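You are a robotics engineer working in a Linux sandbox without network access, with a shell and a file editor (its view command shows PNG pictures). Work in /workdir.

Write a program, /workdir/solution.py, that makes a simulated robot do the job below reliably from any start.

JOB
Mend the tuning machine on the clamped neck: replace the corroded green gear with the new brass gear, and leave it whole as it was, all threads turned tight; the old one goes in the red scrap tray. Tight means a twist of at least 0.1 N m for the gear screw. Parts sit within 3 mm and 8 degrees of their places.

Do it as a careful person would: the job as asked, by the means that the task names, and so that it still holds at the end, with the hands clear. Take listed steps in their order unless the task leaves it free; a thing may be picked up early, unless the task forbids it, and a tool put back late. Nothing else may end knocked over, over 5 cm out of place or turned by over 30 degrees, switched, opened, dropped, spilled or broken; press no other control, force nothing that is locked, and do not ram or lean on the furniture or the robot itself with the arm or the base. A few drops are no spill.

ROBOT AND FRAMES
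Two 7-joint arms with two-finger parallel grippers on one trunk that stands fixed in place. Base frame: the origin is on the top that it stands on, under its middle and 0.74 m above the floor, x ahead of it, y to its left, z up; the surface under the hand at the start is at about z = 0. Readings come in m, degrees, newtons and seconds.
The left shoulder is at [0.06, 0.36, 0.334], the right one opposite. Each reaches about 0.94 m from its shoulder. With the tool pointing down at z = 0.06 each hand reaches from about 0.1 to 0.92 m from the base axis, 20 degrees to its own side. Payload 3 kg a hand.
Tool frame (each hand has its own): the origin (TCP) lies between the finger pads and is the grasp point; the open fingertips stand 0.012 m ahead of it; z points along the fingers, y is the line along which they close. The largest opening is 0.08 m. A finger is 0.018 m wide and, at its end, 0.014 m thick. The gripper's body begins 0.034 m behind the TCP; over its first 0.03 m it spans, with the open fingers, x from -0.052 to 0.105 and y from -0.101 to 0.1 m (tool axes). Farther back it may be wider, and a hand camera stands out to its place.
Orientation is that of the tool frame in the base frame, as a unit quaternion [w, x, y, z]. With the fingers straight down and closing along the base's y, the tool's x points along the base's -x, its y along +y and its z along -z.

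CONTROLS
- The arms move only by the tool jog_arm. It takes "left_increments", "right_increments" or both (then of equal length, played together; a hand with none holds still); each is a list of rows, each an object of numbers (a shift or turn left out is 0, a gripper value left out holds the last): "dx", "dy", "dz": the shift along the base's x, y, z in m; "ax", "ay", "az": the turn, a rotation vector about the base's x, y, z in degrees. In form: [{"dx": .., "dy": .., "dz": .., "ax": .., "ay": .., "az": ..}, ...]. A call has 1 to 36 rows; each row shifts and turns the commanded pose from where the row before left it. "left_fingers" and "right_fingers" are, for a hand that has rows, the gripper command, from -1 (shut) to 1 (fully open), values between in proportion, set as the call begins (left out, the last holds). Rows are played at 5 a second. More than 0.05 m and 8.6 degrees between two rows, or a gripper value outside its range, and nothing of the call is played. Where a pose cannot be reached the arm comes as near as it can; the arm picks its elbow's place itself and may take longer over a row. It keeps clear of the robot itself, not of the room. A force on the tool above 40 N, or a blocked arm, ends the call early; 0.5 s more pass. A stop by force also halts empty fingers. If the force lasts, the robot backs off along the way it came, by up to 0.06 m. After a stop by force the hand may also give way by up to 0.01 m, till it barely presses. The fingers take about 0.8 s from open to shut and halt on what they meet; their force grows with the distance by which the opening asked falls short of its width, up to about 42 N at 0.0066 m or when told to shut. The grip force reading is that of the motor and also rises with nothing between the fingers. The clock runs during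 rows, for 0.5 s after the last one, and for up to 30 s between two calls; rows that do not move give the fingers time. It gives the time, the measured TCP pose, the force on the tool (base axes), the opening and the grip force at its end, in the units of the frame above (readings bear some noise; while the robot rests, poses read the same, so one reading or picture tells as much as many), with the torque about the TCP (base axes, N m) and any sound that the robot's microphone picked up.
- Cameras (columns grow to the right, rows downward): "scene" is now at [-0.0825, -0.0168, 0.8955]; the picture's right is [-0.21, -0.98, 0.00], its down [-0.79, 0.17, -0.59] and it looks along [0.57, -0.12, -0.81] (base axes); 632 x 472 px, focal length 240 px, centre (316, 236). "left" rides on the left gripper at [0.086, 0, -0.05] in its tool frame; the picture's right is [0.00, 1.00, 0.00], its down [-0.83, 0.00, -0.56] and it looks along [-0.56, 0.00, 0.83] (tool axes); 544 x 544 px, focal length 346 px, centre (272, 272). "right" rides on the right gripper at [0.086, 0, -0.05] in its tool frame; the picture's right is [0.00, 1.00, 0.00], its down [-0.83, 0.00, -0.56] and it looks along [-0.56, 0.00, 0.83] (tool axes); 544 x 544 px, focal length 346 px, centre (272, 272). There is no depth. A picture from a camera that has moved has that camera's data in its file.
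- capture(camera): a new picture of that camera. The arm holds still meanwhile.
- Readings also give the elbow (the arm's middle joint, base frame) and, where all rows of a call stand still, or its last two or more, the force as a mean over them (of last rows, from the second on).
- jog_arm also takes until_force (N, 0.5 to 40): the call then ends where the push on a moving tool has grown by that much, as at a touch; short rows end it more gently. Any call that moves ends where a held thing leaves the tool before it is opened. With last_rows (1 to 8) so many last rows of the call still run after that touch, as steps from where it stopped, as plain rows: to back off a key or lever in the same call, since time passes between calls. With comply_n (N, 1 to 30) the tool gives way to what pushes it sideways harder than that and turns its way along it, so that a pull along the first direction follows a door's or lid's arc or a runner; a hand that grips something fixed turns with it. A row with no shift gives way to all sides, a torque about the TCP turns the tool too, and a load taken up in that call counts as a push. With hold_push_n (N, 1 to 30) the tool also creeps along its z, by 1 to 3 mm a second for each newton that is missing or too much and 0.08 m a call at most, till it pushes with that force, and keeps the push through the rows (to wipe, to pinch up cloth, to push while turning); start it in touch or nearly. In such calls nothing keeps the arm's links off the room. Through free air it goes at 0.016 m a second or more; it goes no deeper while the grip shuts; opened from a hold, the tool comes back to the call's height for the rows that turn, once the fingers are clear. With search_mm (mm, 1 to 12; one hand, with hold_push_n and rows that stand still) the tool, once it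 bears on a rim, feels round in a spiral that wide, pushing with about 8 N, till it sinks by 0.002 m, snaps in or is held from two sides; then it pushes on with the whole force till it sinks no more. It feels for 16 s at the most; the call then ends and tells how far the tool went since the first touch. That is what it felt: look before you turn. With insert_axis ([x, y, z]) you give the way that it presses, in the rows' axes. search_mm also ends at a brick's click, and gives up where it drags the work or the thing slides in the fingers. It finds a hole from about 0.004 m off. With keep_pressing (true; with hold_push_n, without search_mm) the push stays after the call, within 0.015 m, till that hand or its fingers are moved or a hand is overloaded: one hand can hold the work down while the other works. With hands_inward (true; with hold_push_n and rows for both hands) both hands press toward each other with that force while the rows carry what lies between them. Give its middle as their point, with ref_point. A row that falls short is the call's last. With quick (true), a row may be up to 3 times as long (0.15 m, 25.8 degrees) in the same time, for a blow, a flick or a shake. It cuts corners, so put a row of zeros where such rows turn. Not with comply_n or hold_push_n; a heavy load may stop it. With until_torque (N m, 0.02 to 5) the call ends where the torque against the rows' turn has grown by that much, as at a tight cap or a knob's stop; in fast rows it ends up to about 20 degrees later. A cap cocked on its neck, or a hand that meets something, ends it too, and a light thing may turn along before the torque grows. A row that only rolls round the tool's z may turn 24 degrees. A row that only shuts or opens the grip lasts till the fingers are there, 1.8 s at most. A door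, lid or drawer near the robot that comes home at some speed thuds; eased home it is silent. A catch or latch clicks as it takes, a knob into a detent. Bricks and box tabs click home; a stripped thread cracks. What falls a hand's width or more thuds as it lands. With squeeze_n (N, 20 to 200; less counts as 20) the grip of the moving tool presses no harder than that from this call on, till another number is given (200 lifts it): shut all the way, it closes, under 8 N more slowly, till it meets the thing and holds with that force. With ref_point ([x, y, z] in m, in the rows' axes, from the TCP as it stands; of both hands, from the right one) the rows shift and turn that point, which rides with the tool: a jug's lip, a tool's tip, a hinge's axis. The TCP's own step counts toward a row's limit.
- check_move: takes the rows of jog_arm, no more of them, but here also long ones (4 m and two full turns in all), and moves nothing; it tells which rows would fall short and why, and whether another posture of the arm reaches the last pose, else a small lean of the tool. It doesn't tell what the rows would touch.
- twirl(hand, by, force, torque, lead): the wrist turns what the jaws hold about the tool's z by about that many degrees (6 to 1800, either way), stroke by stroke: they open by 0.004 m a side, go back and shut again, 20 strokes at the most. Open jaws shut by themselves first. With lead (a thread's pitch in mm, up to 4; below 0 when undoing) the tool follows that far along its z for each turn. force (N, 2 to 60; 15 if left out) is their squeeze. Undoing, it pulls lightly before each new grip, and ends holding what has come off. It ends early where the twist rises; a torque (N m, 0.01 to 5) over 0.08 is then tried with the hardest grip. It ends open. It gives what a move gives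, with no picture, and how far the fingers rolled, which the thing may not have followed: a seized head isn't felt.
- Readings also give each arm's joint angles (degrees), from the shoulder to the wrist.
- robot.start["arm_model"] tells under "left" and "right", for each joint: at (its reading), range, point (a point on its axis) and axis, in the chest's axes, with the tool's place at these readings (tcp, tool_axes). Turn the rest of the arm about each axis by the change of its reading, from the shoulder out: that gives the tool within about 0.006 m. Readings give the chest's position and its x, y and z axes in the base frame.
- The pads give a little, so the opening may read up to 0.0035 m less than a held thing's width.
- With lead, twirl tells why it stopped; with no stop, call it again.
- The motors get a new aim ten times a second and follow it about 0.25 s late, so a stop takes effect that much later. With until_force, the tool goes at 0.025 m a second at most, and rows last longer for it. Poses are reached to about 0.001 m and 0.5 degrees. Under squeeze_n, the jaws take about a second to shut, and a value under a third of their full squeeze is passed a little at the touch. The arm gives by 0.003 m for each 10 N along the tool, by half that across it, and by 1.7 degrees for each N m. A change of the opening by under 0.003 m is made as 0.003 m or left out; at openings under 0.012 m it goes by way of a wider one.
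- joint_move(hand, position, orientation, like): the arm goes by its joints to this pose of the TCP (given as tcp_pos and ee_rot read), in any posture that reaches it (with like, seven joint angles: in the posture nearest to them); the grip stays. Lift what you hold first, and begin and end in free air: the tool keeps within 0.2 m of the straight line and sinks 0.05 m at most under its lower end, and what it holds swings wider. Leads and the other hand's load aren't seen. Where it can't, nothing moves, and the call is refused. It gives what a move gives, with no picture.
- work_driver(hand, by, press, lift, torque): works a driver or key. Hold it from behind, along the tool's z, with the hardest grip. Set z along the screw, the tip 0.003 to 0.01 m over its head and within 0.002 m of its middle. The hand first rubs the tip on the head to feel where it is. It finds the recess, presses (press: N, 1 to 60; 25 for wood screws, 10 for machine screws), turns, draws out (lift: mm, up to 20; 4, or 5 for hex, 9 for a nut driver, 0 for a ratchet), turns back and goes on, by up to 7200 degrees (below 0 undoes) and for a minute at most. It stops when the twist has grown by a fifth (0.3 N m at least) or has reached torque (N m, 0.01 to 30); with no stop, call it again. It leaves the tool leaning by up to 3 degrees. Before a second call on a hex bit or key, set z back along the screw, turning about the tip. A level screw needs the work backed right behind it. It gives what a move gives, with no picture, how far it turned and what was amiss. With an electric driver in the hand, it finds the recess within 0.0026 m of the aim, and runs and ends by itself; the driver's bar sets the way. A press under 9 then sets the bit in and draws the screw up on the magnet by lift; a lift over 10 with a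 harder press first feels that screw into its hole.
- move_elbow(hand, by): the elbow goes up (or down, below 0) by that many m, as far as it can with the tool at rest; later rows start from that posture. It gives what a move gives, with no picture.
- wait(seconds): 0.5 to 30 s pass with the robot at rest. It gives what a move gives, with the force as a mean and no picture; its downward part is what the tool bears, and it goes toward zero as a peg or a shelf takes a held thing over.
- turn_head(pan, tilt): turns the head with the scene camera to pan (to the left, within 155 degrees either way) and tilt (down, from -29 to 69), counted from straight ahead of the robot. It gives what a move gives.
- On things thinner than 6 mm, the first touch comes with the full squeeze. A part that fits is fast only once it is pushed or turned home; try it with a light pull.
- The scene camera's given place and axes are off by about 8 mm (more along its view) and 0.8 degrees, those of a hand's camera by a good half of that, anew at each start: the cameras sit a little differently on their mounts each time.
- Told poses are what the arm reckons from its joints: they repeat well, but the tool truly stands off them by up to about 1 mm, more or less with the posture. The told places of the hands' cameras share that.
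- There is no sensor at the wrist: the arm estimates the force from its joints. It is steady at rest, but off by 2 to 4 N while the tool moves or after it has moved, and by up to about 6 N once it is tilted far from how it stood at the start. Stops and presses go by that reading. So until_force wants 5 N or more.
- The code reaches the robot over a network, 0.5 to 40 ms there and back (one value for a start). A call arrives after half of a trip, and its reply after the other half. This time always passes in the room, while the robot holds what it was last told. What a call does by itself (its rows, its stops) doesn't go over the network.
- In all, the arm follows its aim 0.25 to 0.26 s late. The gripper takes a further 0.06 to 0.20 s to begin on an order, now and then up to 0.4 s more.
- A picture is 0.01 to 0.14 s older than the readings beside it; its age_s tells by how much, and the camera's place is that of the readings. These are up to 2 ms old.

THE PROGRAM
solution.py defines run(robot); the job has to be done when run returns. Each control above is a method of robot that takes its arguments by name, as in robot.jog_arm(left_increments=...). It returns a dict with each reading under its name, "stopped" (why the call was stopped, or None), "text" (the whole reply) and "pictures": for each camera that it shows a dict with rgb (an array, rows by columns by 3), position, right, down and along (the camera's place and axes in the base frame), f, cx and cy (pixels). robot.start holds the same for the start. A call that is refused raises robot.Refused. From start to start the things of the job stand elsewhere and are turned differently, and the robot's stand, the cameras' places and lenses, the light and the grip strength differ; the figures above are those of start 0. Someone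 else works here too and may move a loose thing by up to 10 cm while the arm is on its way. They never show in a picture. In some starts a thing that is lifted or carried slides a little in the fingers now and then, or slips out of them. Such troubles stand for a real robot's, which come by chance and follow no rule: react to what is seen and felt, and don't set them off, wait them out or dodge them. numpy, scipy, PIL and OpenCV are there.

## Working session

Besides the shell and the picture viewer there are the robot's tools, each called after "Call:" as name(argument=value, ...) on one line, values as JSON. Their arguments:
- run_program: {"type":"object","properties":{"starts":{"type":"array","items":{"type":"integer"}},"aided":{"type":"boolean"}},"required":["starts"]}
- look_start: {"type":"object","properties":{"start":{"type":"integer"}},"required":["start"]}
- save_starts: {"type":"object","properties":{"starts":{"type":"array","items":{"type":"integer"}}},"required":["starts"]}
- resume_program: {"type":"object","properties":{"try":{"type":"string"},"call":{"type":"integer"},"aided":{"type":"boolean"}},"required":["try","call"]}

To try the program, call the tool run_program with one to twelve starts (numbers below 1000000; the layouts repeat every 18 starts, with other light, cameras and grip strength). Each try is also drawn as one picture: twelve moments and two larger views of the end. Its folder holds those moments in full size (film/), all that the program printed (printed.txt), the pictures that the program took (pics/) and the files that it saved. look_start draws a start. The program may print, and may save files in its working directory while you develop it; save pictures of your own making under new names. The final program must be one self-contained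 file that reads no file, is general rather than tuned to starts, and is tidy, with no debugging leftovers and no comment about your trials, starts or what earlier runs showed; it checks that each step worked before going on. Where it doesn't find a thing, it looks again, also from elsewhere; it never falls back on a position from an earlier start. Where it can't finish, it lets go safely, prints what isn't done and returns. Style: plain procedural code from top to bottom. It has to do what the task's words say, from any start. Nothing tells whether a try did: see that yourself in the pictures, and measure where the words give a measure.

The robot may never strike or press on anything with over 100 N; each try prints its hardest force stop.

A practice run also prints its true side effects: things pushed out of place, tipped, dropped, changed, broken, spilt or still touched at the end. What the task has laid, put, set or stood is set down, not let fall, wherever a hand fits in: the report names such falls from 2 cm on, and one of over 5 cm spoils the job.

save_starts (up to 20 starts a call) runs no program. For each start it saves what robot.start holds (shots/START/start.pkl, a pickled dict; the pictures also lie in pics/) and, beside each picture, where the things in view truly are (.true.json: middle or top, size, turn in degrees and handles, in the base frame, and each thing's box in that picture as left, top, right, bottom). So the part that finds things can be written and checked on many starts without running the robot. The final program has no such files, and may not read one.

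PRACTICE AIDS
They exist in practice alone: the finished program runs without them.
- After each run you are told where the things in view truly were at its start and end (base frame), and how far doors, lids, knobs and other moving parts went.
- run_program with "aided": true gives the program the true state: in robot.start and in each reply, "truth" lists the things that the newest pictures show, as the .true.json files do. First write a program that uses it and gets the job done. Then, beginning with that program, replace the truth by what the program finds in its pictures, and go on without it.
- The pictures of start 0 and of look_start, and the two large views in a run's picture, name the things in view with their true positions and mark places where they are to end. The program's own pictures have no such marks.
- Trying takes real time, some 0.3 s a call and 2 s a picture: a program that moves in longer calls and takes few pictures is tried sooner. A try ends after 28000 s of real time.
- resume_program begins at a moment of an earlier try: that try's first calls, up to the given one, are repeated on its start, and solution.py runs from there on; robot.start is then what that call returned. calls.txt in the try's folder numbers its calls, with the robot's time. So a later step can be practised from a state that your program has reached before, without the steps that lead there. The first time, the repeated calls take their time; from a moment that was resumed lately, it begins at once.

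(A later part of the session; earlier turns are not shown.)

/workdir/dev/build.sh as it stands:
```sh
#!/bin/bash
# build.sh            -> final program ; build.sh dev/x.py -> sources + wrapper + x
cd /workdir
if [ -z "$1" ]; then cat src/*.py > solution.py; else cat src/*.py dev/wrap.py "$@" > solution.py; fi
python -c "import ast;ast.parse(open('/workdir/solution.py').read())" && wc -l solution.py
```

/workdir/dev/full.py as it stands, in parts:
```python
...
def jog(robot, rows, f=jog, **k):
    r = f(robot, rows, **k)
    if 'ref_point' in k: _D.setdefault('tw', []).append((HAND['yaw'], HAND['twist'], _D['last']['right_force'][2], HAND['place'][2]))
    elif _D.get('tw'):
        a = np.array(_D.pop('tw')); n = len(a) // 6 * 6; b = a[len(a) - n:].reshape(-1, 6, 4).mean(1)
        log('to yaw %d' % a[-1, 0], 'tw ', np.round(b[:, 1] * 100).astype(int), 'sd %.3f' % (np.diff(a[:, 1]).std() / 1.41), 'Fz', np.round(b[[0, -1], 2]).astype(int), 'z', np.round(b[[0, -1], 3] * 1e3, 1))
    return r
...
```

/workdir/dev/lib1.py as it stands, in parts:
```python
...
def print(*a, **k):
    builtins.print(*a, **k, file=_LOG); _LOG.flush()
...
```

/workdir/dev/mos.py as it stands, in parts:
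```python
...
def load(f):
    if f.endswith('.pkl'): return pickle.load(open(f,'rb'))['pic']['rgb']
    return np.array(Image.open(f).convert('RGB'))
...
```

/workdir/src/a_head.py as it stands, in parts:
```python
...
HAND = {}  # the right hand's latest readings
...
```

```bash
cd /workdir && dev/L 047_start61; cat src/c_cam.py src/d_fit.py
```

```text
  0  0.0  > run_screw_home 
  0  0.0  > turn_screw  0.004 7 True
  17  424.4  GRIP 38.0
  52  483.3  < turn_screw  -> True
  52  483.3  TRUE gear screw (-0.7 -0.3 71.0) 125.0 0
  65  496.6  STOP row 23 TOUCH  (-0.1 1.0 89.8) [-0.4, 0.8, 1.1] 0.0
  67  498.3  = feel_head  -> 0.0778
  78  509.7  < locate  -> [[(0.1 1.3 72.0), h0.0 l0.0], [v8, v9, v10]]
  78  509.7  TRUE thick gear washer (-0.7 0.7 72.0) -158.0 0
  78  509.7  TRUE gear screw (-0.7 -0.3 71.0) 125.0 0
  78  509.7  < run_screw_home  -> None
  78  509.7  > tighten_screw 
  78  509.7  > find_driver 
  88  521.8  < find_driver  -> [(-334.8 -91.6 133.0), h29.8 l0.0]
  88  521.8  > plan_driver  [(-334.8 -91.6 133.0), h29.8 l0.0]
  92  521.8  < plan_driver  -> [(-334.8 -91.6 133.0), -0.205, 10]
  92  521.8  > take_driver  [(-334.8 -91.6 133.0), -0.205, 10]
  99  538.7  < take_driver  -> True
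  99  538.7  > drive_screw 
 113  553.6  TRUE load [  -2.5  -0.1 -130.1] centre in hand [ -0.6  -0.9 -51. ] room (0.3 -2.3 193.0) yaw -39.0 tilt 1 [0.115, 0.271] gap 0.0248 screw 125.0
 114  554.8  to yaw 141 tw  [ 6 -2] sd 0.029 Fz [-1 -1] z [243.3 243.5]
 120  562.6  STOP row 22 TOUCH  (2.5 0.2 205.7) [-1.3, 0.8, -1.3] 0.0248
 144  582.5  to yaw 97 tw  [14 22 24] sd 0.044 Fz [1 1] z [203.2 203. ]
 144  582.5  < drive_screw  -> 0.21
 144  582.5  > put_back_driver 
 145  584.7  JM [22.0, 23.5, 9.4, 99.6, -15.3, 60.7, -65.8] [19.9, -31.7, 20.3, 160.2, 19.0, 59.8, 25.6]
 146  584.7  JM done [20.4, -31.7, 19.8, 160.3, 18.6, 59.7, 25.7] [-0.0439, -0.3692, 0.6439] 0.0248
 150  590.0  TRUE load [  2.6  1.1 -130.1] centre in hand [ -0.3  -0.1 -50.7] room (-335.7 -91.3 193.0) yaw 180.0 tilt 1 [0.115, 0.27] gap 0.0248 screw 104.0
 162  608.8  STOP row 22 TOUCH  (-336.3 -90.5 132.4) [1.2, -1.1, 0.1] 0.0248
 164  616.2  < put_back_driver  -> None
 164  616.2  > find_driver 
 174  625.7  < find_driver  -> [(-337.1 -89.9 133.0), h28.1 l0.0]
 174  625.7  < tighten_screw  -> None
 174  625.7  TRUE end centre in hand [ -36.7  32.2 -141.4] room (-336.7 -90.3 82.0) yaw 180.0 tilt 1 [0.004, 0.159] gap 0.0796 screw 104.0
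 174  625.7  TRUE new brass gear (-0.7 -0.3 66.0) 91.0 0
 174  625.7  TRUE thick gear washer (-0.7 0.7 72.0) -162.0 0
 174  625.7  TRUE gear screw (-0.7 -0.3 71.0) 104.0 0

# ------------------------------------------------------------------ the camera

def make_view(picture):
    axes = Rotation.from_matrix(np.array([picture["right"], picture["down"], picture["along"]], float).T).as_matrix()
    return {"rgb": (picture["rgb"] * ROOM["white"]).astype(np.float32), "place": np.array(picture["position"], float),
            "axes": axes, "f": float(picture["f"]), "middle": np.array([picture["cx"], picture["cy"]], float) - 0.5,
            "tool": axes @ turned("xz", [-CAMERA_LEAN, 90]).T, "gap": HAND["gap"], "reading": HAND["place"] - ROOM["offset"]}


def take_view(robot):
    note(robot.wait(seconds=0.5))
    return make_view(robot.capture(camera="right")["pictures"]["right"])


def camera(view, mount=None):
    """Place and axes of a view, corrected by the mount: the camera's shift and turn on the hand, and the arm's sag."""
    mount = ROOM["mount"] if mount is None else mount
    return (view["place"] + view["axes"] @ mount[:3] + mount[6] * UP,
            view["axes"] @ Rotation.from_rotvec(mount[3:6]).as_matrix())


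def tool_place(view):
    """Where the hand was in this view; steadier than its reading."""
    return view["place"] + (ROOM["mount"][6] - ROOM["droop"]) * UP - view["tool"] @ CAMERA_PLACE


def project(view, points, mount=None):
    place, axes = camera(view, mount)
    local = (np.asarray(points) - place) @ axes
    return view["f"] * local[..., :2] / np.maximum(local[..., 2:], 1e-3) + view["middle"]


def rays(view, pixels):
    place, axes = camera(view)
    flat = (np.asarray(pixels, float) - view["middle"]) / view["f"]
    return place, np.concatenate([flat, np.ones_like(flat[..., :1])], -1) @ axes.T


def on_level(view, pixels, z):
    """Where the pixels' rays meet the level z."""
    place, way = rays(view, pixels)
    return place + way * (z - place[2]) / np.minimum(way[..., 2:], -1e-6)


def crossing(views, pixels):
    """The point nearest to one ray of each view, and by how many pixels it misses them."""
    left, right = np.zeros((3, 3)), np.zeros(3)
    for view, pixel in zip(views, pixels):
        place, way = rays(view, pixel)
        across = np.eye(3) - np.outer(unit(way), unit(way))
        left, right = left + across, right + across @ place
    point = np.linalg.lstsq(left, right, rcond=None)[0]
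    return point, max(np.linalg.norm(project(view, point) - pixel) for view, pixel in zip(views, pixels))


def level_grid(centre, reach, cell):
    steps = np.arange(-round(reach / cell), round(reach / cell) + 1) * cell
    x, y = np.meshgrid(steps, steps, indexing="ij")
    return np.dstack([x, y, np.zeros_like(x)]) + centre


def sample(image, pixels):
    """The image's values at a 2-D array of pixel positions; 0 outside it."""
    pixels = np.asarray(pixels, np.float32)
    return cv2.remap(np.asarray(image, np.float32), pixels[..., 0], pixels[..., 1], cv2.INTER_LINEAR)


def blurred(image, sigma):
    return cv2.GaussianBlur(image, (0, 0), sigma)


def disc(diameter):
    return cv2.getStructuringElement(cv2.MORPH_ELLIPSE, (diameter, diameter))


def corners(box):
    return np.array([[x, y, z] for x in box[0:2] for y in box[2:4] for z in box[4:6]])


def disc_points(middle, radius, thick):
    rings = np.vstack([circle(radius, 24), circle(radius / 2, 8)])
    return np.array([middle + [x, y, z] for x, y in rings for z in (-thick / 2, thick / 2)])


def machine_bodies():
    return [corners(box) for box in MACHINE_BOXES] + [disc_points(key, KEY_RADIUS, KEY_THICK) for key in KEYS]


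def finger_boxes(gap):
    boxes = []
    for half, thick, back, front in ((FINGER_HALF_WIDTH, 0.014, -0.006, FINGERTIP), (0.011, 0.027, -0.036, -0.006)):
        for side in (-1, 1):
            boxes.append((-half, half, *sorted((side * gap / 2, side * (gap / 2 + thick))), back, front))
    return boxes


def uncovered(view, bodies):
    """0 where the picture shows one of these convex bodies, each given by its points, and 1 elsewhere."""
    mask = np.ones(view["rgb"].shape[:2], np.uint8)
    for points in bodies:
        outline = np.clip(project(view, points), -1e4, 1e4)
        cv2.fillConvexPoly(mask, cv2.convexHull(np.round(outline).astype(np.int32)), 0)
    return cv2.erode(mask, disc(5), borderValue=0).astype(np.float32)


def unhidden(view, z=np.inf):
    """1 where the picture shows the level z, 0 where the fingers or the machine hide it."""
    low = z < MACHINE_UNDERSIDE
    if ("shown", low) not in view:
        bodies = [tool_place(view) + corners(box) @ view["tool"].T for box in finger_boxes(view["gap"])]
        view["shown", low] = uncovered(view, bodies + [machine_to_room(body) for body in machine_bodies() if low])
    return view["shown", low]


def colour(view, name):
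    """A mask of the picture's green, red or yellow places."""
    red, green, blue = np.moveaxis(blurred(view["rgb"], 0.8), 2, 0)

    def over(a, b):
        return (a - b) / (a + b + 20)

    if name == "green":
        return (over(green, red) > 0.065) & (over(green, blue) > 0.005)
    if name == "red":
        return (over(red, green) > 0.16) & (over(green, blue) < 0.3 * over(red, green))
    return (over(green, blue) > 0.12) & (over(red, green) > -0.03) & (over(red, green) < 0.7 * over(green, blue))


def blobs(mask, join, least):
    """The pixels of each patch of a mask, largest first; patches up to join pixels apart count as one."""
    mask = mask.astype(np.uint8)
    count, labels = cv2.connectedComponents(cv2.dilate(mask, disc(join)))
    sizes = np.bincount(labels[mask > 0], minlength=count)
    return [np.argwhere((labels == k) & (mask > 0))[:, ::-1].astype(np.float32)
            for k in np.argsort(-sizes) if sizes[k] >= least]


def outline_middle(pixels):
    moments = cv2.moments(cv2.convexHull(pixels))
    return np.array([moments["m10"], moments["m01"]]) / moments["m00"] if moments["m00"] else pixels.mean(0)


# ------------------------------------------------- fitting parts to the pictures
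# A shape is an array with a row for each point on the part's edges: its place, its direction,
# the normals of the two faces that meet there, and 1 where the edge shows only as a silhouette.

def ring_edges(outline, z, up):
    """The edges of a flat face with this outline (anticlockwise round the material), facing up (1) or down (-1)."""
    ahead = np.roll(outline, -1, 0)
    along = (ahead - outline) / np.linalg.norm(ahead - outline, axis=1)[:, None]
    zero = np.zeros(len(outline))
    return np.column_stack([(outline + ahead) / 2, zero + z, along, zero, along[:, 1], -along[:, 0], zero,
                            zero, zero, zero + up, zero])


def circle(radius, count):
    angles = np.arange(count) * 2 * np.pi / count
    return radius / np.cos(np.pi / count) * np.column_stack([np.cos(angles), np.sin(angles)])


def side_edges(radius, levels, count=24):
    """The lines along a cylinder's side, of which two at a time show as its silhouette."""
    faces = np.column_stack([circle(np.cos(np.pi / count), count), np.zeros(count)])
    return np.array([[*(radius * unit(a + b) + z * UP), *UP, *a, *b, 1]
                     for a, b in zip(faces, np.roll(faces, -1, 0)) for z in levels])


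def cylinder_edges(radius, bottom, top, count):
    return np.vstack([ring_edges(circle(radius, count), top, 1), ring_edges(circle(radius, count * 2 // 3), bottom, -1),
                      side_edges(radius, np.linspace(bottom, top, 4)[1:3])])


def gear_shape(with_teeth):
    """About the gear's middle, with the square hole along x and y."""
    tooth = ((-0.38, GEAR_ROOT), (-0.11, GEAR_RADIUS), (0.11, GEAR_RADIUS), (0.38, GEAR_ROOT))
    polar = np.array([((k + part) * 2 * np.pi / GEAR_TEETH, r) for k in range(GEAR_TEETH) for part, r in tooth])
    rim = polar[:, 1:] * np.column_stack([np.cos(polar[:, 0]), np.sin(polar[:, 0])])
    side = np.column_stack([np.linspace(-0.5, 0.5, 11)[:-1], np.full(10, 0.5)]) * GEAR_HOLE
    square = np.vstack([side @ turned("z", -90 * k)[:2, :2].T for k in range(4)])
    return np.vstack([ring_edges(rim if with_teeth else circle((GEAR_ROOT + GEAR_RADIUS) / 2, 48), GEAR_THICK / 2, 1),
                      ring_edges(square, GEAR_THICK / 2, 1)])


def handle_shape():
    """About the place where the driver is held, with one of the handle's flats facing x."""
    six = circle(HANDLE_RADIUS - 0.0002, 6) @ turned("z", 30)[:2, :2].T
    outline = np.vstack([np.linspace(a, b, 6)[:-1] for a, b in zip(six, np.roll(six, -1, 0))])
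    return np.vstack([ring_edges(circle(0.0101, 30), DRIVER_LENGTH - DRIVER_GRIP, 1), ring_edges(outline, 0.016, 1),
                      side_edges(0.0142, np.linspace(-0.029, 0.016, 12), 6),
                      side_edges(0.011, np.linspace(-0.056, -0.045, 4))])


GEAR, BLURRED_GEAR = gear_shape(True), gear_shape(False)
WASHER = cylinder_edges(WASHER_RADIUS - 0.0002, -0.0015, 0.0012, 48)  # about its middle; its edges are bevelled
COLLAR = ring_edges(circle(0.0123, 36), -0.0575, -1)
HANDLE, HOLE = np.vstack([handle_shape(), COLLAR]), ring_edges(circle(HOLE_RADIUS, 24)[::-1], 0, 1)
BLADE = np.vstack([COLLAR, ring_edges(circle(0.003, 24), 0.0075 - DRIVER_GRIP, -1),
                   side_edges(0.003, np.linspace(0.0085, 0.025, 7) - DRIVER_GRIP)])


def edge_image(view, blur):
    """For each pixel the colour gradients' products xx, xy and yy."""
    if ("edges", blur) not in view:
        levels = blurred(np.log(view["rgb"] + 20), blur)
        x, y = (cv2.Sobel(levels, cv2.CV_32F, *order, scale=blur / 6.4) for order in ((1, 0), (0, 1)))
        view["edges", blur] = np.dstack([(x * x).mean(2), (x * y).mean(2), (y * y).mean(2)])
    return view["edges", blur]


def edge_scores(shape, views, places, axes, blur=0):
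    """For each of many poses, how well the shape's visible edges lie on edges of the pictures (0 to about 1)."""
    def carried(columns):
        return shape[:, columns:columns + 3] @ np.swapaxes(axes, -1, -2)

    points = places[:, None] + carried(0)
    along, one, other = carried(3), carried(6), carried(9)
    total, count = 0, 0
    for view in views:
        sight = camera(view)[0] - points
        first, second = (sight * one).sum(-1) > 0, (sight * other).sum(-1) > 0
        visible = np.where(shape[:, 12] > 0, first != second, first | second)
        pixels, distance = project(view, points), np.linalg.norm(sight[0, 0])
        way = project(view, points + 1e-4 * along) - pixels
        x, y = np.moveaxis(way / (np.linalg.norm(way, axis=-1, keepdims=True) + 1e-9), -1, 0)
        image = edge_image(view, max(0.8, round(2 * blur * view["f"] / distance) / 2))
        xx, xy, yy = np.moveaxis(sample(image, pixels), -1, 0)
        lengthwise = np.maximum(xx * x * x + 2 * xy * x * y + yy * y * y, 0)
        contrast = np.sqrt(np.maximum(xx + yy - lengthwise, 0)) - np.sqrt(lengthwise)
        shown = sample(unhidden(view, places[0, 2]), pixels)
        if np.ptp(shape[:, 2]) < WASHER_THICK:  # seen edge-on, a flat part would fit any straight line
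            shown *= np.clip((sight[:, :1] @ axes[:, :, 2:])[:, 0] / distance / 0.25 - 1, 0, 1)
        total = total + (visible * shown * contrast / (np.abs(contrast) + 0.04)).sum(1)
        count = count + (visible * (0.3 + 0.7 * shown)).sum(1)
    return total / (count + 1e-9)


def fit_shape(shape, views, pose, shift, turn, blur=0):
    """The best pose within these shifts along and turns about the pose's own axes, and its score."""
    def poses(moves):
        moves = moves * np.r_[shift, np.radians(turn)]
        return pose[0] + moves[:, :3] @ pose[1].T, pose[1] @ Rotation.from_rotvec(moves[:, 3:]).as_matrix()

    random = np.random.default_rng(0)
    moves = np.vstack([np.zeros(6), random.uniform(-1, 1, (700, 6))])
    for kept in (40, 30, 24, 20, 16, 12, 12, 10, 8, 8, 1):  # the best are kept and bred with each other
        scores = edge_scores(shape, views, *poses(moves), blur)
        best = moves[np.argsort(-scores)[:kept]]
        a, b, c = best[random.integers(kept, size=(3, 130))]
        moves = np.vstack([best, np.clip(a + 0.6 * (b - c) + random.normal(0, 0.02, a.shape), -1, 1)])
    places, axes = poses(best)
    return (places[0], axes[0]), scores.max()


def fit_part(name, views, pose, shift, turn):
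    """Like fit_shape, first in blurred pictures and then in sharp ones."""
    rough, sharp = (WASHER, WASHER) if name == "washer" else (BLURRED_GEAR, GEAR)
    pose, _ = fit_shape(rough, views, pose, shift, turn, blur=0.001)
    return fit_shape(sharp, views, pose, np.minimum(shift, 0.002), np.minimum(turn, 7))
```

```bash
cd /workdir && python - <<'EOF'
s=open('dev/full.py').read()
s=s.replace("_D['last']['right_force'][2], HAND['place'][2]))","_D['last']['right_force'][2], HAND['place'][2], _D['truth']['gear screw']['yaw']))")
s=s.replace("reshape(-1, 6, 4).mean(1)","reshape(-1, 6, 5).mean(1); pickle.dump(a, open('tw%d.pkl' % _D['calls'], 'wb'))")
open('dev/full.py','w').write(s)
EOF
dev/build.sh dev/full.py
```

```text
1557 solution.py
```

Call:
run_program(starts=[73,74,75,76,77,78,79,80,81,82,83,84], aided=true)

```text
start 73: the program ran to its end; ended at 629 s after 507 calls; force stops 0; side effects: none; picture: runs/048_start73/film.png
truly, at the start (base frame, m): new brass gear middle [0.37, -0.052, 0.004], turned 5.0 degrees; thick gear washer middle [0.629, -0.105, 0.072], turned 180.0 degrees; gear screw middle [0.629, -0.105, 0.071], turned 180.0 degrees; corroded green gear middle [0.629, -0.105, 0.066], turned 180.0 degrees; tray top [0.453, -0.189, 0.004], turned -41.0 degrees; leaflet middle [0.396, -0.396, 0.133], turned 177.0 degrees; green cross screwdriver middle [0.294, -0.196, 0.082], turned 180.0 degrees; red scrap tray middle [0.453, -0.189, 0.011], turned -41.0 degrees
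truly, at the end (base frame, m): corroded green gear middle [0.453, -0.189, 0.008], turned 105.0 degrees; tray top [0.453, -0.189, 0.004], turned -41.0 degrees; green cross screwdriver middle [0.292, -0.195, 0.082], turned -177.0 degrees; leaflet middle [0.396, -0.396, 0.133], turned 177.0 degrees; red scrap tray middle [0.453, -0.189, 0.011], turned -41.0 degrees
The new gear is on, its screw is tight and the old gear lies in the tray.

start 74: the program ran to its end; ended at 644 s after 498 calls; force stops 0; side effects: none; picture: runs/048_start74/film.png
truly, at the start (base frame, m): new brass gear middle [0.412, -0.12, 0.004], turned -79.0 degrees; thick gear washer middle [0.629, -0.105, 0.072], turned 180.0 degrees; corroded green gear middle [0.629, -0.105, 0.066], turned 180.0 degrees; tray top [0.549, -0.138, 0.004], turned 63.0 degrees; leaflet middle [0.396, -0.371, 0.133], turned -178.0 degrees; green cross screwdriver middle [0.294, -0.196, 0.082], turned 180.0 degrees; red scrap tray middle [0.549, -0.138, 0.011], turned 63.0 degrees
truly, at the end (base frame, m): corroded green gear middle [0.543, -0.145, 0.008], turned 105.0 degrees; tray top [0.549, -0.138, 0.004], turned 63.0 degrees; green cross screwdriver middle [0.292, -0.194, 0.082], turned 175.0 degrees; leaflet middle [0.396, -0.371, 0.133], turned -178.0 degrees; red scrap tray middle [0.549, -0.138, 0.011], turned 63.0 degrees
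The new gear is on, its screw is tight and the old gear lies in the tray.

start 75: the program ran to its end; ended at 631 s after 515 calls; force stops 0; side effects: none; picture: runs/048_start75/film.png
truly, at the start (base frame, m): new brass gear middle [0.527, -0.196, 0.004], turned 164.0 degrees; thick gear washer middle [0.629, -0.105, 0.072], turned 180.0 degrees; gear screw middle [0.629, -0.105, 0.071], turned -180.0 degrees; corroded green gear middle [0.629, -0.105, 0.066], turned 180.0 degrees; tray top [0.396, -0.074, 0.004], turned 155.0 degrees; leaflet middle [0.416, -0.4, 0.133], turned 179.0 degrees; green cross screwdriver middle [0.294, -0.196, 0.082], turned -180.0 degrees; red scrap tray middle [0.396, -0.074, 0.011], turned 155.0 degrees
truly, at the end (base frame, m): new brass gear middle [0.629, -0.105, 0.066], turned -90.0 degrees; thick gear washer middle [0.629, -0.106, 0.072], turned -155.0 degrees; gear screw middle [0.629, -0.105, 0.071], turned 112.0 degrees; corroded green gear middle [0.396, -0.074, 0.008], turned -179.0 degrees; tray top [0.396, -0.074, 0.004], turned 155.0 degrees; green cross screwdriver middle [0.294, -0.195, 0.082], turned 179.0 degrees; leaflet middle [0.416, -0.4, 0.133], turned 179.0 degrees; red scrap tray middle [0.396, -0.074, 0.011], turned 155.0 degrees
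The new gear is on, its screw is tight and the old gear lies in the tray.

start 76: the program ran to its end; ended at 706 s after 581 calls; force stops 0; side effects: none; picture: runs/048_start76/film.png
truly, at the start (base frame, m): new brass gear middle [0.404, -0.166, 0.004], turned -76.0 degrees; thick gear washer middle [0.629, -0.105, 0.072], turned 180.0 degrees; gear screw middle [0.629, -0.105, 0.071], turned -180.0 degrees; corroded green gear middle [0.629, -0.105, 0.066], turned 180.0 degrees; tray top [0.518, -0.063, 0.004], turned -99.0 degrees; leaflet middle [0.396, -0.421, 0.133], turned 177.0 degrees; green cross screwdriver middle [0.294, -0.196, 0.082], turned -180.0 degrees; red scrap tray middle [0.518, -0.063, 0.011], turned -99.0 degrees
truly, at the end (base frame, m): thick gear washer middle [0.629, -0.106, 0.072], turned 174.0 degrees; gear screw middle [0.629, -0.105, 0.071], turned 76.0 degrees; corroded green gear middle [0.501, -0.057, 0.008], turned 78.0 degrees; tray top [0.518, -0.063, 0.004], turned -99.0 degrees; green cross screwdriver middle [0.293, -0.196, 0.082], turned 179.0 degrees; leaflet middle [0.396, -0.421, 0.133], turned 177.0 degrees; red scrap tray middle [0.518, -0.063, 0.011], turned -99.0 degrees
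The new gear is on, its screw is tight and the old gear lies in the tray.

start 77: the program ran to its end; ended at 778 s after 670 calls; force stops 0; side effects: none; picture: runs/048_start77/film.png
truly, at the start (base frame, m): new brass gear middle [0.46, -0.129, 0.004], turned -46.0 degrees; thick gear washer middle [0.629, -0.105, 0.072], turned 180.0 degrees; gear screw middle [0.629, -0.105, 0.071], turned -180.0 degrees; corroded green gear middle [0.629, -0.105, 0.066], turned 180.0 degrees; tray top [0.498, -0.03, 0.004], turned -4.0 degrees; leaflet middle [0.394, -0.39, 0.133], turned 175.0 degrees; green cross screwdriver middle [0.294, -0.196, 0.082], turned -180.0 degrees; red scrap tray middle [0.498, -0.03, 0.011], turned -4.0 degrees
truly, at the end (base frame, m): tray top [0.498, -0.03, 0.004], turned -4.0 degrees; green cross screwdriver middle [0.292, -0.195, 0.082], turned 176.0 degrees; leaflet middle [0.394, -0.39, 0.133], turned 175.0 degrees; red scrap tray middle [0.498, -0.03, 0.011], turned -4.0 degrees
The new gear is on, its screw is tight and the old gear lies in the tray.

start 78: the program ran to its end; ended at 687 s after 543 calls; force stops 0; side effects: none; picture: runs/048_start78/film.png
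truly, at the start (base frame, m): new brass gear middle [0.505, -0.35, 0.004], turned -76.0 degrees; thick gear washer middle [0.579, -0.255, 0.072], turned 180.0 degrees; gear screw middle [0.579, -0.255, 0.071], turned -180.0 degrees; corroded green gear middle [0.579, -0.255, 0.066], turned 180.0 degrees; tray top [0.502, -0.21, 0.004], turned -56.0 degrees; leaflet middle [0.349, -0.589, 0.133], turned 174.0 degrees; green cross screwdriver middle [0.244, -0.346, 0.082], turned -180.0 degrees; red scrap tray middle [0.502, -0.21, 0.011], turned -56.0 degrees
truly, at the end (base frame, m): corroded green gear middle [0.486, -0.205, 0.008], turned 90.0 degrees; tray top [0.502, -0.21, 0.004], turned -56.0 degrees; green cross screwdriver middle [0.242, -0.346, 0.082], turned -178.0 degrees; leaflet middle [0.349, -0.589, 0.133], turned 174.0 degrees; red scrap tray middle [0.502, -0.21, 0.011], turned -56.0 degrees
The new gear is on, its screw is tight and the old gear lies in the tray.

start 79: the program ran to its end; ended at 619 s after 493 calls; force stops 0; side effects: none; picture: runs/048_start79/film.png
truly, at the start (base frame, m): new brass gear middle [0.428, 0.011, 0.004], turned 40.0 degrees; thick gear washer middle [0.629, -0.055, 0.072], turned 180.0 degrees; gear screw middle [0.629, -0.055, 0.071], turned 180.0 degrees; corroded green gear middle [0.629, -0.055, 0.066], turned 180.0 degrees; tray top [0.55, -0.005, 0.004], turned 96.0 degrees; leaflet middle [0.388, -0.391, 0.133], turned -179.0 degrees; green cross screwdriver middle [0.294, -0.146, 0.082], turned 180.0 degrees; red scrap tray middle [0.55, -0.005, 0.011], turned 96.0 degrees
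truly, at the end (base frame, m): corroded green gear middle [0.541, 0.006, 0.008], turned 74.0 degrees; tray top [0.55, -0.005, 0.004], turned 96.0 degrees; green cross screwdriver middle [0.293, -0.145, 0.082], turned -180.0 degrees; leaflet middle [0.388, -0.391, 0.133], turned -179.0 degrees; red scrap tray middle [0.55, -0.005, 0.011], turned 96.0 degrees
The new gear is on, its screw is tight and the old gear lies in the tray.

start 80: the program ran to its end; ended at 675 s after 550 calls; force stops 0; side effects: none; picture: runs/048_start80/film.png
truly, at the start (base frame, m): new brass gear middle [0.54, -0.189, 0.004], turned -133.0 degrees; thick gear washer middle [0.629, -0.105, 0.072], turned 180.0 degrees; gear screw middle [0.629, -0.105, 0.071], turned -180.0 degrees; corroded green gear middle [0.629, -0.105, 0.066], turned 180.0 degrees; tray top [0.501, 0.005, 0.004], turned 54.0 degrees; red scrap tray middle [0.501, 0.005, 0.011], turned 54.0 degrees; leaflet middle [0.411, -0.388, 0.133], turned -171.0 degrees; green cross screwdriver middle [0.294, -0.196, 0.082], turned -180.0 degrees
truly, at the end (base frame, m): thick gear washer middle [0.629, -0.105, 0.072], turned -178.0 degrees; gear screw middle [0.629, -0.105, 0.071], turned 73.0 degrees; corroded green gear middle [0.501, 0.004, 0.008], turned 75.0 degrees; tray top [0.501, 0.005, 0.004], turned 54.0 degrees; green cross screwdriver middle [0.293, -0.196, 0.082], turned 177.0 degrees; leaflet middle [0.411, -0.388, 0.133], turned -171.0 degrees; red scrap tray middle [0.501, 0.005, 0.011], turned 54.0 degrees
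The new gear is on, its screw is tight and the old gear lies in the tray.

start 81: the program ran to its end; ended at 640 s after 511 calls; force stops 0; side effects: none; picture: runs/048_start81/film.png
truly, at the start (base frame, m): new brass gear middle [0.538, 0.01, 0.004], turned 160.0 degrees; thick gear washer middle [0.629, -0.055, 0.072], turned 180.0 degrees; gear screw middle [0.629, -0.055, 0.071], turned -180.0 degrees; corroded green gear middle [0.629, -0.055, 0.066], turned 180.0 degrees; tray top [0.442, -0.009, 0.004], turned -57.0 degrees; leaflet middle [0.389, -0.344, 0.133], turned -178.0 degrees; green cross screwdriver middle [0.294, -0.146, 0.082], turned -180.0 degrees; red scrap tray middle [0.442, -0.009, 0.011], turned -57.0 degrees
truly, at the end (base frame, m): new brass gear middle [0.629, -0.055, 0.066], turned 179.0 degrees; corroded green gear middle [0.442, -0.009, 0.008], turned 150.0 degrees; tray top [0.442, -0.009, 0.004], turned -57.0 degrees; green cross screwdriver middle [0.292, -0.144, 0.082], turned 176.0 degrees; leaflet middle [0.389, -0.344, 0.133], turned -178.0 degrees; red scrap tray middle [0.442, -0.009, 0.011], turned -57.0 degrees
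The new gear is on, its screw is tight and the old gear lies in the tray.

start 82: the program ran to its end; ended at 647 s after 511 calls; force stops 0; side effects: none; picture: runs/048_start82/film.png
truly, at the start (base frame, m): new brass gear middle [0.45, -0.111, 0.004], turned -108.0 degrees; thick gear washer middle [0.629, -0.105, 0.072], turned 180.0 degrees; gear screw middle [0.629, -0.105, 0.071], turned -180.0 degrees; corroded green gear middle [0.629, -0.105, 0.066], turned 180.0 degrees; tray top [0.559, -0.082, 0.004], turned 2.0 degrees; leaflet middle [0.4, -0.375, 0.133], turned -178.0 degrees; green cross screwdriver middle [0.294, -0.196, 0.082], turned -180.0 degrees; red scrap tray middle [0.559, -0.082, 0.011], turned 2.0 degrees
truly, at the end (base frame, m): new brass gear middle [0.629, -0.105, 0.066], turned 2.0 degrees; thick gear washer middle [0.629, -0.105, 0.072], turned 94.0 degrees; gear screw middle [0.629, -0.105, 0.071], turned -6.0 degrees; corroded green gear middle [0.536, -0.082, 0.008], turned 90.0 degrees; tray top [0.559, -0.082, 0.004], turned 2.0 degrees; green cross screwdriver middle [0.293, -0.195, 0.082], turned 178.0 degrees; leaflet middle [0.4, -0.375, 0.133], turned -178.0 degrees; red scrap tray middle [0.559, -0.082, 0.011], turned 2.0 degrees
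The new gear is on, its screw is tight and the old gear lies in the tray.

start 83: the program ran to its end; ended at 679 s after 547 calls; force stops 0; side effects: none; picture: runs/048_start83/film.png
truly, at the start (base frame, m): new brass gear middle [0.512, -0.115, 0.004], turned 18.0 degrees; thick gear washer middle [0.629, -0.055, 0.072], turned 180.0 degrees; gear screw middle [0.629, -0.055, 0.071], turned -180.0 degrees; corroded green gear middle [0.629, -0.055, 0.066], turned 180.0 degrees; tray top [0.419, 0.024, 0.004], turned 69.0 degrees; leaflet middle [0.399, -0.345, 0.133], turned -178.0 degrees; green cross screwdriver middle [0.294, -0.146, 0.082], turned -180.0 degrees; red scrap tray middle [0.419, 0.024, 0.011], turned 69.0 degrees
truly, at the end (base frame, m): corroded green gear middle [0.419, 0.025, 0.008], turned 105.0 degrees; tray top [0.419, 0.024, 0.004], turned 69.0 degrees; green cross screwdriver middle [0.293, -0.146, 0.082], turned -178.0 degrees; leaflet middle [0.399, -0.345, 0.133], turned -178.0 degrees; red scrap tray middle [0.419, 0.024, 0.011], turned 69.0 degrees
The new gear is on, its screw is tight and the old gear lies in the tray.

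start 84: the program ran to its end; ended at 699 s after 586 calls; force stops 0; side effects: none; picture: runs/048_start84/film.png
truly, at the start (base frame, m): new brass gear middle [0.504, -0.039, 0.004], turned -168.0 degrees; thick gear washer middle [0.629, -0.105, 0.072], turned 180.0 degrees; gear screw middle [0.629, -0.105, 0.071], turned -180.0 degrees; corroded green gear middle [0.629, -0.105, 0.066], turned 180.0 degrees; tray top [0.362, -0.08, 0.004], turned 180.0 degrees; leaflet middle [0.408, -0.37, 0.133], turned -168.0 degrees; green cross screwdriver middle [0.294, -0.196, 0.082], turned -180.0 degrees
truly, at the end (base frame, m): new brass gear middle [0.629, -0.105, 0.066], turned -90.0 degrees; corroded green gear middle [0.364, -0.08, 0.008], turned -166.0 degrees; tray top [0.362, -0.08, 0.004], turned -180.0 degrees; green cross screwdriver middle [0.296, -0.196, 0.082], turned 173.0 degrees; leaflet middle [0.408, -0.37, 0.133], turned -168.0 degrees; red scrap tray middle [0.362, -0.08, 0.011], turned -180.0 degrees
The new gear is on, its screw is tight and the old gear lies in the tray.
```

```bash
cd /workdir && for s in 73 74 75 76 77 78 79 80 81 82 83 84; do echo "== $s $(grep -m1 GRIP runs/048_start$s/log.txt | cut -c12-) $(grep -c '> turn_screw' runs/048_start$s/log.txt) turn_screw, $(grep -c 'held thing left' runs/048_start$s/log.txt) slips"; tail -4 runs/048_start$s/log.txt | grep TRUE | sed 's/.*TRUE//' | tr '\n' ';'; echo; done
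python - <<'EOF'
import glob,pickle,numpy as np
np.set_printoptions(linewidth=200)
for s in range(73,85):
    fs=sorted(glob.glob(f'/workdir/runs/048_start{s}/tw*.pkl'), key=lambda f:int(f.split('tw')[-1][:-4]))
    for f in fs:
        a=pickle.load(open(f,'rb'))
        if len(a)==12 and a[0,3]>0.23: print(s,'free %.2f sd %.2f'%(a[:,1].mean(),a[:,1].std()),end=' | '); continue
        n=len(a)//4*4; b=a[len(a)-n:].reshape(-1,4,5)
        d=((a[:,4]-a[0,4]+180)%360-180)[len(a)-n:].reshape(-1,4)[:,-1]
        print(' '.join('%d(%d)'%(t*100,-x) for t,x in zip(b[:,:,1].mean(1),d)))
EOF
```

```text
== 73       GRIP 23.1 2 turn_screw, 0 slips
 new brass gear (-0.4 0.2 66.0) -3.0 0; thick gear washer (-0.4 0.2 72.0) -162.0 0; gear screw (-0.4 0.2 71.0) 53.0 0;
== 74       GRIP 45.3 2 turn_screw, 0 slips
 new brass gear (1.2 -0.7 66.0) -180.0 0; thick gear washer (1.2 -0.7 72.0) -163.0 0; gear screw (1.2 -0.7 71.0) 92.0 0;
== 75       GRIP 30.9 2 turn_screw, 0 slips
 new brass gear (-0.4 -0.7 66.0) -90.0 0; thick gear washer (-0.4 -1.7 72.0) -155.0 0; gear screw (-0.4 -0.7 71.0) 112.0 0;
== 76       GRIP 38.4 2 turn_screw, 0 slips
 new brass gear (-0.3 0.3 66.0) -179.0 0; thick gear washer (-0.3 -0.7 72.0) 174.0 0; gear screw (-0.3 0.3 71.0) 76.0 0;
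== 77       GRIP 26.8 2 turn_screw, 0 slips
 new brass gear (-0.8 -0.6 66.0) -3.0 0; thick gear washer (-0.8 -1.6 72.0) 162.0 0; gear screw (-0.8 -0.6 71.0) 44.0 0;
== 78       GRIP 21.9 2 turn_screw, 0 slips
 new brass gear (-1.0 0.3 66.0) 1.0 0; thick gear washer (-0.0 1.3 72.0) 158.0 0; gear screw (-1.0 0.3 71.0) 73.0 0;
== 79       GRIP 25.3 2 turn_screw, 0 slips
 new brass gear (0.0 1.0 66.0) 90.0 0; thick gear washer (1.0 1.0 72.0) -164.0 0; gear screw (0.0 1.0 71.0) 112.0 0;
== 80       GRIP 36.1 2 turn_screw, 0 slips
 new brass gear (0.1 1.2 66.0) 90.0 0; thick gear washer (0.1 1.2 72.0) -178.0 0; gear screw (0.1 1.2 71.0) 73.0 0;
== 81       GRIP 31.8 2 turn_screw, 0 slips
 new brass gear (-0.6 -0.1 66.0) 179.0 0; thick gear washer (0.4 -0.1 72.0) -173.0 0; gear screw (-0.6 -0.1 71.0) 92.0 0;
== 82       GRIP 43.8 2 turn_screw, 0 slips
 new brass gear (-0.5 -0.3 66.0) 2.0 0; thick gear washer (-0.5 -0.3 72.0) 94.0 0; gear screw (-0.5 -0.3 71.0) -6.0 0;
== 83       GRIP 19.6 2 turn_screw, 0 slips
 new brass gear (0.3 0.0 66.0) -2.0 0; thick gear washer (0.3 0.0 72.0) -171.0 0; gear screw (0.3 0.0 71.0) 86.0 0;
== 84       GRIP 43.4 2 turn_screw, 1 slips
 new brass gear (-0.1 1.0 66.0) -90.0 0; thick gear washer (0.9 1.0 72.0) -162.0 0; gear screw (-0.1 1.0 71.0) 92.0 0;
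73 free 0.23 sd 0.04 | 19(0) 16(0) 18(0) 19(4) 24(12) 34(20) 31(27) 31(35) 32(43) 35(50) 46(58) 50(66)
74 free 0.27 sd 0.12 | 33(0) 28(0) 36(0) 35(3) 35(11) 47(19) 58(27)
75 free -0.14 sd 0.04 | -2(10) 3(18) 5(26) 12(33)
76 free 0.06 sd 0.04 | 17(0) 9(0) 0(0) -4(0) 6(0) 3(0) 29(8) 18(15) 32(23)
77 free 0.07 sd 0.06 | 3(0) 6(0) 1(0) 4(0) 4(0) 4(0) 6(0) 5(0) 6(0) 6(0) 8(0) 0(0) 4(0) -2(0) 5(0) 0(0) 0(0) 13(6) 10(14) 17(22) 23(29) 28(37)
77 free 0.05 sd 0.04 | 10(0) 5(0) 8(0) 5(0) 8(0) 8(0) 9(0) 9(0) 3(0) 1(0) 10(0) 27(4) 43(12)
78 free -0.24 sd 0.07 | -8(0) -8(0) -16(0) -23(0) -19(0) -27(-1) -10(0) 0(8) 1(16)
79 free -0.01 sd 0.06 | -5(1) 8(9) 25(17) 26(24)
80 free -0.04 sd 0.05 | -1(0) -2(0) -4(0) -5(0) -3(0) -3(0) 7(3) 20(11) 30(18)
81 free 0.06 sd 0.04 | 1(0) 0(0) 7(6) 10(14) 16(22) 24(29) 44(37)
82 free 0.03 sd 0.08 | 6(0) 9(0) -1(0) 7(0) 14(0) 8(0) 25(4) 39(11)
83 free 0.17 sd 0.10 | 5(-1) 29(4) 24(12) 15(20) 41(28) 30(36) 51(43)
84 free 0.09 sd 0.04 | 6(0) 3(-1) 3(-1) 8(-1) 1(-1) 5(-1) -3(-1) -4(-1) 5(-1) 10(-1) 10(-1) 10(-1) 0(-1) 4(-1) 5(-1) 16(2) 30(9) 44(17)
```

```bash
cd /workdir && cat src/e_find.py src/f_room.py
```

```text
# ------------------------------------------------------ measuring the headstock

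def green_rings(view):
    """The pixel at the middle of each green patch that has the size of a gear on its post."""
    found = []
    for pixels in blobs(colour(view, "green"), 7, 25):
        flat = on_level(view, pixels, GEAR_TOP)[:, :2].astype(np.float32)
        width, length = sorted(cv2.minAreaRect(flat * 1000)[1])
        if 12 < width and 18 < length < 45:
            found.append(outline_middle(pixels))
    return found


def plate_screws_seen(view, reach, swing=0, scales=(1,)):
    """Numbers and pixels of the plate screws, sought as a pattern of dark dots within reach of where it is expected."""
    cell = 0.00025
    grid = level_grid(machine_to_room(PLATE_SCREWS.mean(0)), 0.08 + 0.0022 * swing, cell)
    pixels = project(view, grid)
    levels = blurred(np.log(sample(view["rgb"].mean(2), pixels) + 15), 1.0)
    dark = cv2.morphologyEx(levels, cv2.MORPH_BLACKHAT, disc(17))
    dots = (blurred(dark, 2.5) - blurred(dark, 7)) * sample(unhidden(view), pixels)
    votes, n, best = np.clip(cv2.dilate(dots, disc(3)), 0, 0.08), round(reach / cell), (-1, None)
    for yaw, scale in product(range(-swing, swing + 1), scales):
        pattern = machine_to_room(scale * PLATE_SCREWS @ turned("z", yaw).T)
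        cells = np.round((pattern - grid[0, 0])[:, :2] / cell).astype(int)
        total = blurred(sum(votes[i - n:i + n + 1, j - n:j + n + 1] for i, j in cells), 1.5)
        if total.max() > best[0]:
            best = total.max(), cells + np.unravel_index(total.argmax(), total.shape) - n
    numbers, found = [], []
    for number, (i, j) in enumerate(best[1]):
        near = dots[i - 5:i + 6, j - 5:j + 6]
        a, b = np.unravel_index(near.argmax(), near.shape)
        if near[a, b] > 0.03 and 0 < a < 10 and 0 < b < 10:
            fine = [(after - before) / (2 * (2 * peak - before - after) + 1e-9)
                    for before, peak, after in (near[a - 1:a + 2, b], near[a, b - 1:b + 2])]
            numbers.append(number)
            found.append(project(view, grid[i + a - 5, j + b - 5] + np.r_[fine, 0] * cell))
    return numbers, np.reshape(found, (-1, 2))


def calibrate(views):
    """Fit the machine's frame and the camera's mount to close views; True if they agree."""
    ring_middle = (GEAR_TOP - GEAR_THICK / 4) * UP
    rings = []
    for view in views:
        expected = project(view, ROOM["origin"] + ring_middle)
        near = [pixel for pixel in green_rings(view) if np.linalg.norm(pixel - expected) < 100]
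        rings += [(view, near[0])] if near else []
    if len(rings) < 4:
        return False

    def ring_misses(x):
        mount = np.r_[x[:3], NONE, 0]
        misses = [project(view, np.r_[x[3:], 0] + ring_middle, mount) - pixel for view, pixel in rings]
        return np.concatenate(misses + [x[:3] / 0.004])

    rough = least_squares(ring_misses, np.r_[NONE, ROOM["origin"][:2]], loss="soft_l1", f_scale=2, x_scale=1e-3).x
    ROOM.update(mount=np.r_[rough[:3], NONE, 0], origin=np.r_[rough[3:], 0], heading=0.0)

    def screw_misses(x, seen):
        screws = np.r_[x[7:9], 0] + PLATE_SCREWS @ turned("z", np.degrees(x[9])).T
        return np.concatenate([(project(view, screws[numbers], x[:7]) - pixels).ravel()
                               for view, (numbers, pixels) in zip(views, seen)] + [x[3:6] / 0.02])

    for reach, swing, stretch in ((0.006, 20, 12), (0.003, 1, 2), (0.0015, 0, 0)):
        scales = 1 + 0.0125 * np.arange(-stretch, stretch + 1)
        seen = [plate_screws_seen(view, reach, swing, scales) for view in views]
        start = np.r_[ROOM["mount"], ROOM["origin"][:2], np.radians(ROOM["heading"])]
        start = least_squares(screw_misses, start, args=(seen,), loss="soft_l1", x_scale=1e-3).x
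        fit = least_squares(screw_misses, start, args=(seen,), loss="cauchy", f_scale=0.7, x_scale=1e-3)
        ROOM.update(mount=fit.x[:7], origin=np.r_[fit.x[7:9], 0], heading=np.degrees(fit.x[9]))
    ROOM["offset"] = np.mean([tool_place(view) - view["reading"] for view in views], 0)
    agreeing = np.linalg.norm(fit.fun[:-3].reshape(-1, 2), axis=1) < 1.5
    return agreeing.sum() >= 6 * len(views) and agreeing.mean() > 0.65


def post_seen(view):
    """The post's place on the table as this very view shows it, which cancels the arm's error in this posture."""
    numbers, pixels = plate_screws_seen(view, 0.0015)
    if len(numbers) < 4:
        return ROOM["origin"]
    screws = machine_to_room(PLATE_SCREWS[numbers])
    return ROOM["origin"] + least_squares(lambda x: np.r_[(project(view, screws + x) - pixels).ravel(), x / 0.001],
                                          NONE, loss="cauchy", f_scale=0.7, x_scale=1e-3).x


# ------------------------------------------------------- keeping clear of things
# An obstacle is an array of small balls, a row for each: its middle and its radius.

def as_balls(points, radius):
    return np.column_stack([points, np.full(len(points), radius)])


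def all_obstacles():
    return np.vstack([np.zeros((0, 4)), *ROOM["obstacles"].values()])


def box_points(box):
    """Points on a box's faces."""
    steps = [np.linspace(low, high, 2 + int((high - low) / 0.005)) for low, high in zip(box[::2], box[1::2])]
    points = np.stack(np.meshgrid(*steps), -1).reshape(-1, 3)
    return points[(np.isclose(points, box[::2]) | np.isclose(points, box[1::2])).any(1)]


def machine_points():
    points = [box_points(box) for box in MACHINE_BOXES] + [disc_points(key, KEY_RADIUS, KEY_THICK) for key in KEYS]
    for post in POSTS[1:]:
        for radius, thick, top in ((GEAR_RADIUS, GEAR_THICK, GEAR_TOP), (WASHER_RADIUS, WASHER_THICK, WASHER_TOP),
                                   (HEAD_RADIUS, HEAD_THICK, HEAD_TOP)):
            points.append(disc_points(post + (top - thick / 2) * UP, radius, thick))
    return machine_to_room(np.vstack(points + [disc_points((PLATE_TOP + GEAR_THICK / 2) * UP, 0.005, GEAR_THICK)]))


def stereo_points(views):
    """Points on whatever shows a pattern in the first view, by trying each height against the other views."""
    details = []
    for view in views:
        levels = np.log(view["rgb"].mean(2) + 20)
        details.append(np.dstack([blurred(levels, 1.2) - blurred(levels, 4), unhidden(view)]))
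    pixels = np.dstack(np.meshgrid(*[np.arange(0, count, 2) for count in views[0]["rgb"].shape[1::-1]]))
    own, shown = np.moveaxis(sample(details[0], pixels), -1, 0)
    top = camera(views[0])[0][2]
    heights = top - 1 / np.linspace(1 / (top + 0.01), 1 / (top - 0.3), 90)
    scores = np.ones((len(heights), *own.shape), np.float32)
    for k, z in enumerate(heights):
        for view, detail in zip(views[1:], details[1:]):
            other, also_shown = np.moveaxis(sample(detail, project(view, on_level(views[0], pixels, z))), -1, 0)
            alike = 2 * blurred(own * other, 3) / (blurred(own * own + other * other, 3) + 1e-4)
            scores[k] = np.minimum(scores[k], alike * shown * also_shown)
    best, level = scores.max(0), scores.argmax(0)
    rival = (scores * (np.abs(np.arange(len(heights))[:, None, None] - level) > 4)).max(0)
    sure = (best > 0.75) & (rival < best - 0.15) & (np.abs(own) > 0.02)
    return on_level(views[0], pixels[sure], heights[level[sure], None])


def map_obstacles(view_sets):
    """The machine from its known shape, and all other tall things from the pictures."""
    points = np.vstack([stereo_points(views) for views in view_sets])
    x, y, z = room_to_machine(points).T
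    points = points[(z > 0.035) & ~((x > -0.1) & (y > -0.16) & (z < 0.1))]
    cells, counts = np.unique(np.round(points / 0.008), axis=0, return_counts=True)
    ROOM["obstacles"].update(machine=as_balls(machine_points(), 0.001), tall=as_balls(cells[counts >= 3] * 0.008, 0.007))


def forearm_points(place, axes):
    """Points inside the wrist and the forearm, which leave the hand's axis toward the elbow."""
    top = place - 0.21 * axes[:, 2]
    elbow = SHOULDER + 0.3 * UP + 0.3 * (top - SHOULDER) * [1, 1, 0]
    side = unit(np.cross(axes[:, 2], elbow - top))
    wrist = top + 0.088 * np.cross(side, axes[:, 2])
    return np.array([wrist + along * unit(elbow - wrist) + aside * side for along in (0, 0.07, 0.14)
                     for aside in (-0.06, 0, 0.06)])


def clearance(pose, gap, floor=0.0):
    """The least room round the hand in this pose, up to 0.02. The fingers alone may come near the level floor."""
    place, axes, enough = pose[0], hand_axes(*pose[1:]), 0.02
    balls, arm = all_obstacles(), forearm_points(place, axes)
    boxes = np.array(HAND_BOXES + finger_boxes(gap))
    low, high = boxes[:, None, ::2], boxes[:, None, 1::2]
    local = (balls[:, :3] - place) @ axes
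    near = (balls[:, 2] > floor) & ((local > low.min(0) - 2 * enough) & (local < high.max(0) + 2 * enough)).all(1)
    to_hand = np.linalg.norm(np.maximum(np.maximum(low - local[near], local[near] - high), 0), axis=-1) - balls[near, 3]
    tall = balls[balls[:, 2] > arm[:, 2].min() - FOREARM_RADIUS - 2 * enough]
    to_arm = np.linalg.norm(arm[:, None] - tall[:, :3], axis=-1) - FOREARM_RADIUS - tall[:, 3]
    body = boxes[:len(HAND_BOXES)].reshape(-1, 3, 2)
    to_floor = place[2] + (body * axes[2, :, None]).min(2).sum(1).min() - floor - 0.002
    return min(to_hand.min(initial=enough), to_arm.min(initial=enough), to_floor)


def travel(robot, goal):
    """Go to a pose in free air: up, across at the lowest level that is clear, and down."""
    def lifted(pose):
        return (at_height(pose[0], max(level, pose[0][2])), *pose[1:])

    start = hand_pose()
    for level in np.arange(min(start[0][2], goal[0][2]), SAFE_HEIGHT + 0.01, 0.01).tolist() or [SAFE_HEIGHT]:
        if all(clearance(pose, HAND["gap"]) > TRAVEL_MARGIN
               for pose in [lifted(start)] + poses_between(lifted(start), lifted(goal), 0.012)):
            break
    return ((level <= start[0][2] or move(robot, lifted(start))) and move(robot, lifted(goal))
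            and (level <= goal[0][2] or move(robot, goal, 0.005, until_force=10)))


def rise(robot):
    move(robot, (at_height(HAND["place"], max(HAND["place"][2], SAFE_HEIGHT)), HAND["yaw"], HAND["tilt"]))


def look(robot, target, distance, yaw=0, tilt=CAMERA_LEAN):
    """A view of the target from this distance, or from farther back where the hand needs the room."""
    axes = hand_axes(yaw, tilt)
    for distance in np.arange(distance, distance + 0.3, 0.01):
        pose = (target - axes @ (CAMERA_PLACE + distance * turned("y", -CAMERA_LEAN)[:, 2]), yaw, tilt)
        if clearance(pose, HAND["gap"]) > TRAVEL_MARGIN:
            break
    travel(robot, pose)
    return take_view(robot)


def way_in(pose, gap, floor):
    """A place from which the hand can come straight to this pose, itself open to above; None if there is none."""
    back = -hand_axes(*pose[1:])[:, 2]
    sideways = turned("z", pose[1])[:, 0] * np.copysign(1, pose[2] or -1)
    for way in (0.035 * UP, 0.045 * back, 0.045 * sideways + 0.012 * UP):
        path = [way * part for part in np.linspace(0, 1, 8)] + [way + z * UP for z in np.arange(0.01, 0.15, 0.01)]
        if all(clearance((pose[0] + shift, *pose[1:]), gap, floor) >= 0 for shift in path):
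            return pose[0] + way
    return None


# --------------------------------------------------------- surveying the work place

def find_green_gears(robot):
    """Yield each place where something like the green gear is seen from high over the table."""
    for x, y in ((0.5, -0.14), (0.5, 0.08), (0.5, -0.36), (0.68, -0.14), (0.32, -0.14)):
        view = look(robot, np.array([x, y, 0]), SURVEY_HEIGHT)
        grey = np.median(view["rgb"][60:360, 150:400].reshape(-1, 3), 0)
        ROOM["white"] = ROOM["white"] * grey.mean() / grey
        view["rgb"] *= grey.mean() / grey
        for pixel in sorted(green_rings(view), key=lambda pixel: np.linalg.norm(pixel - view["middle"])):
            yield on_level(view, pixel, GEAR_TOP)


def stereo_views(robot, middle):
    return [look(robot, ROOM["origin"] + middle + shift, SURVEY_HEIGHT) for shift in (NONE, [0, -0.04, 0], [-0.04, 0, 0])]


def stands_on_post(views):
    """Whether these views agree on a green ring at the height of a gear on its post."""
    nearest = []
    for view in views:
        expected = project(view, ROOM["origin"] + GEAR_TOP * UP)
        nearest += sorted(green_rings(view), key=lambda pixel: np.linalg.norm(pixel - expected))[:1]
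    if len(nearest) < len(views):
        return False
    place, miss = crossing(views, nearest)
    return miss < 4 and abs(place[2] - GEAR_TOP) < 0.04 and flat_distance(place, ROOM["origin"]) < 0.03


def survey(robot):
    """Find the machine, map what stands round it and calibrate the camera on it."""
    park_left_hand(robot)
    grip(robot, WIDE_OPEN)
    rise(robot)
    for place in find_green_gears(robot):
        ROOM.update(origin=at_height(place, 0), heading=0.0, mount=np.zeros(7))
        near = stereo_views(robot, [-0.06, -0.11, 0])
        if not stands_on_post(near):
            continue
        far = stereo_views(robot, [-0.26, -0.14, 0])
        map_obstacles([near, far])
        top = ROOM["origin"] + GEAR_TOP * UP
        views = [look(robot, top, distance, yaw, tilt) for distance, yaw, tilt in
                 ((0.15, 0, CAMERA_LEAN), (0.16, -30, 0), (0.2, 20, 0), (0.16, 60, 0), (0.15, 90, CAMERA_LEAN),
                  (0.16, 110, 0), (0.2, 150, 0), (0.16, 185, 0))]
        if calibrate(views):
            map_obstacles([near, far])
            return
        rise(robot)
    raise Unfinished("no green gear was found on a headstock")
```

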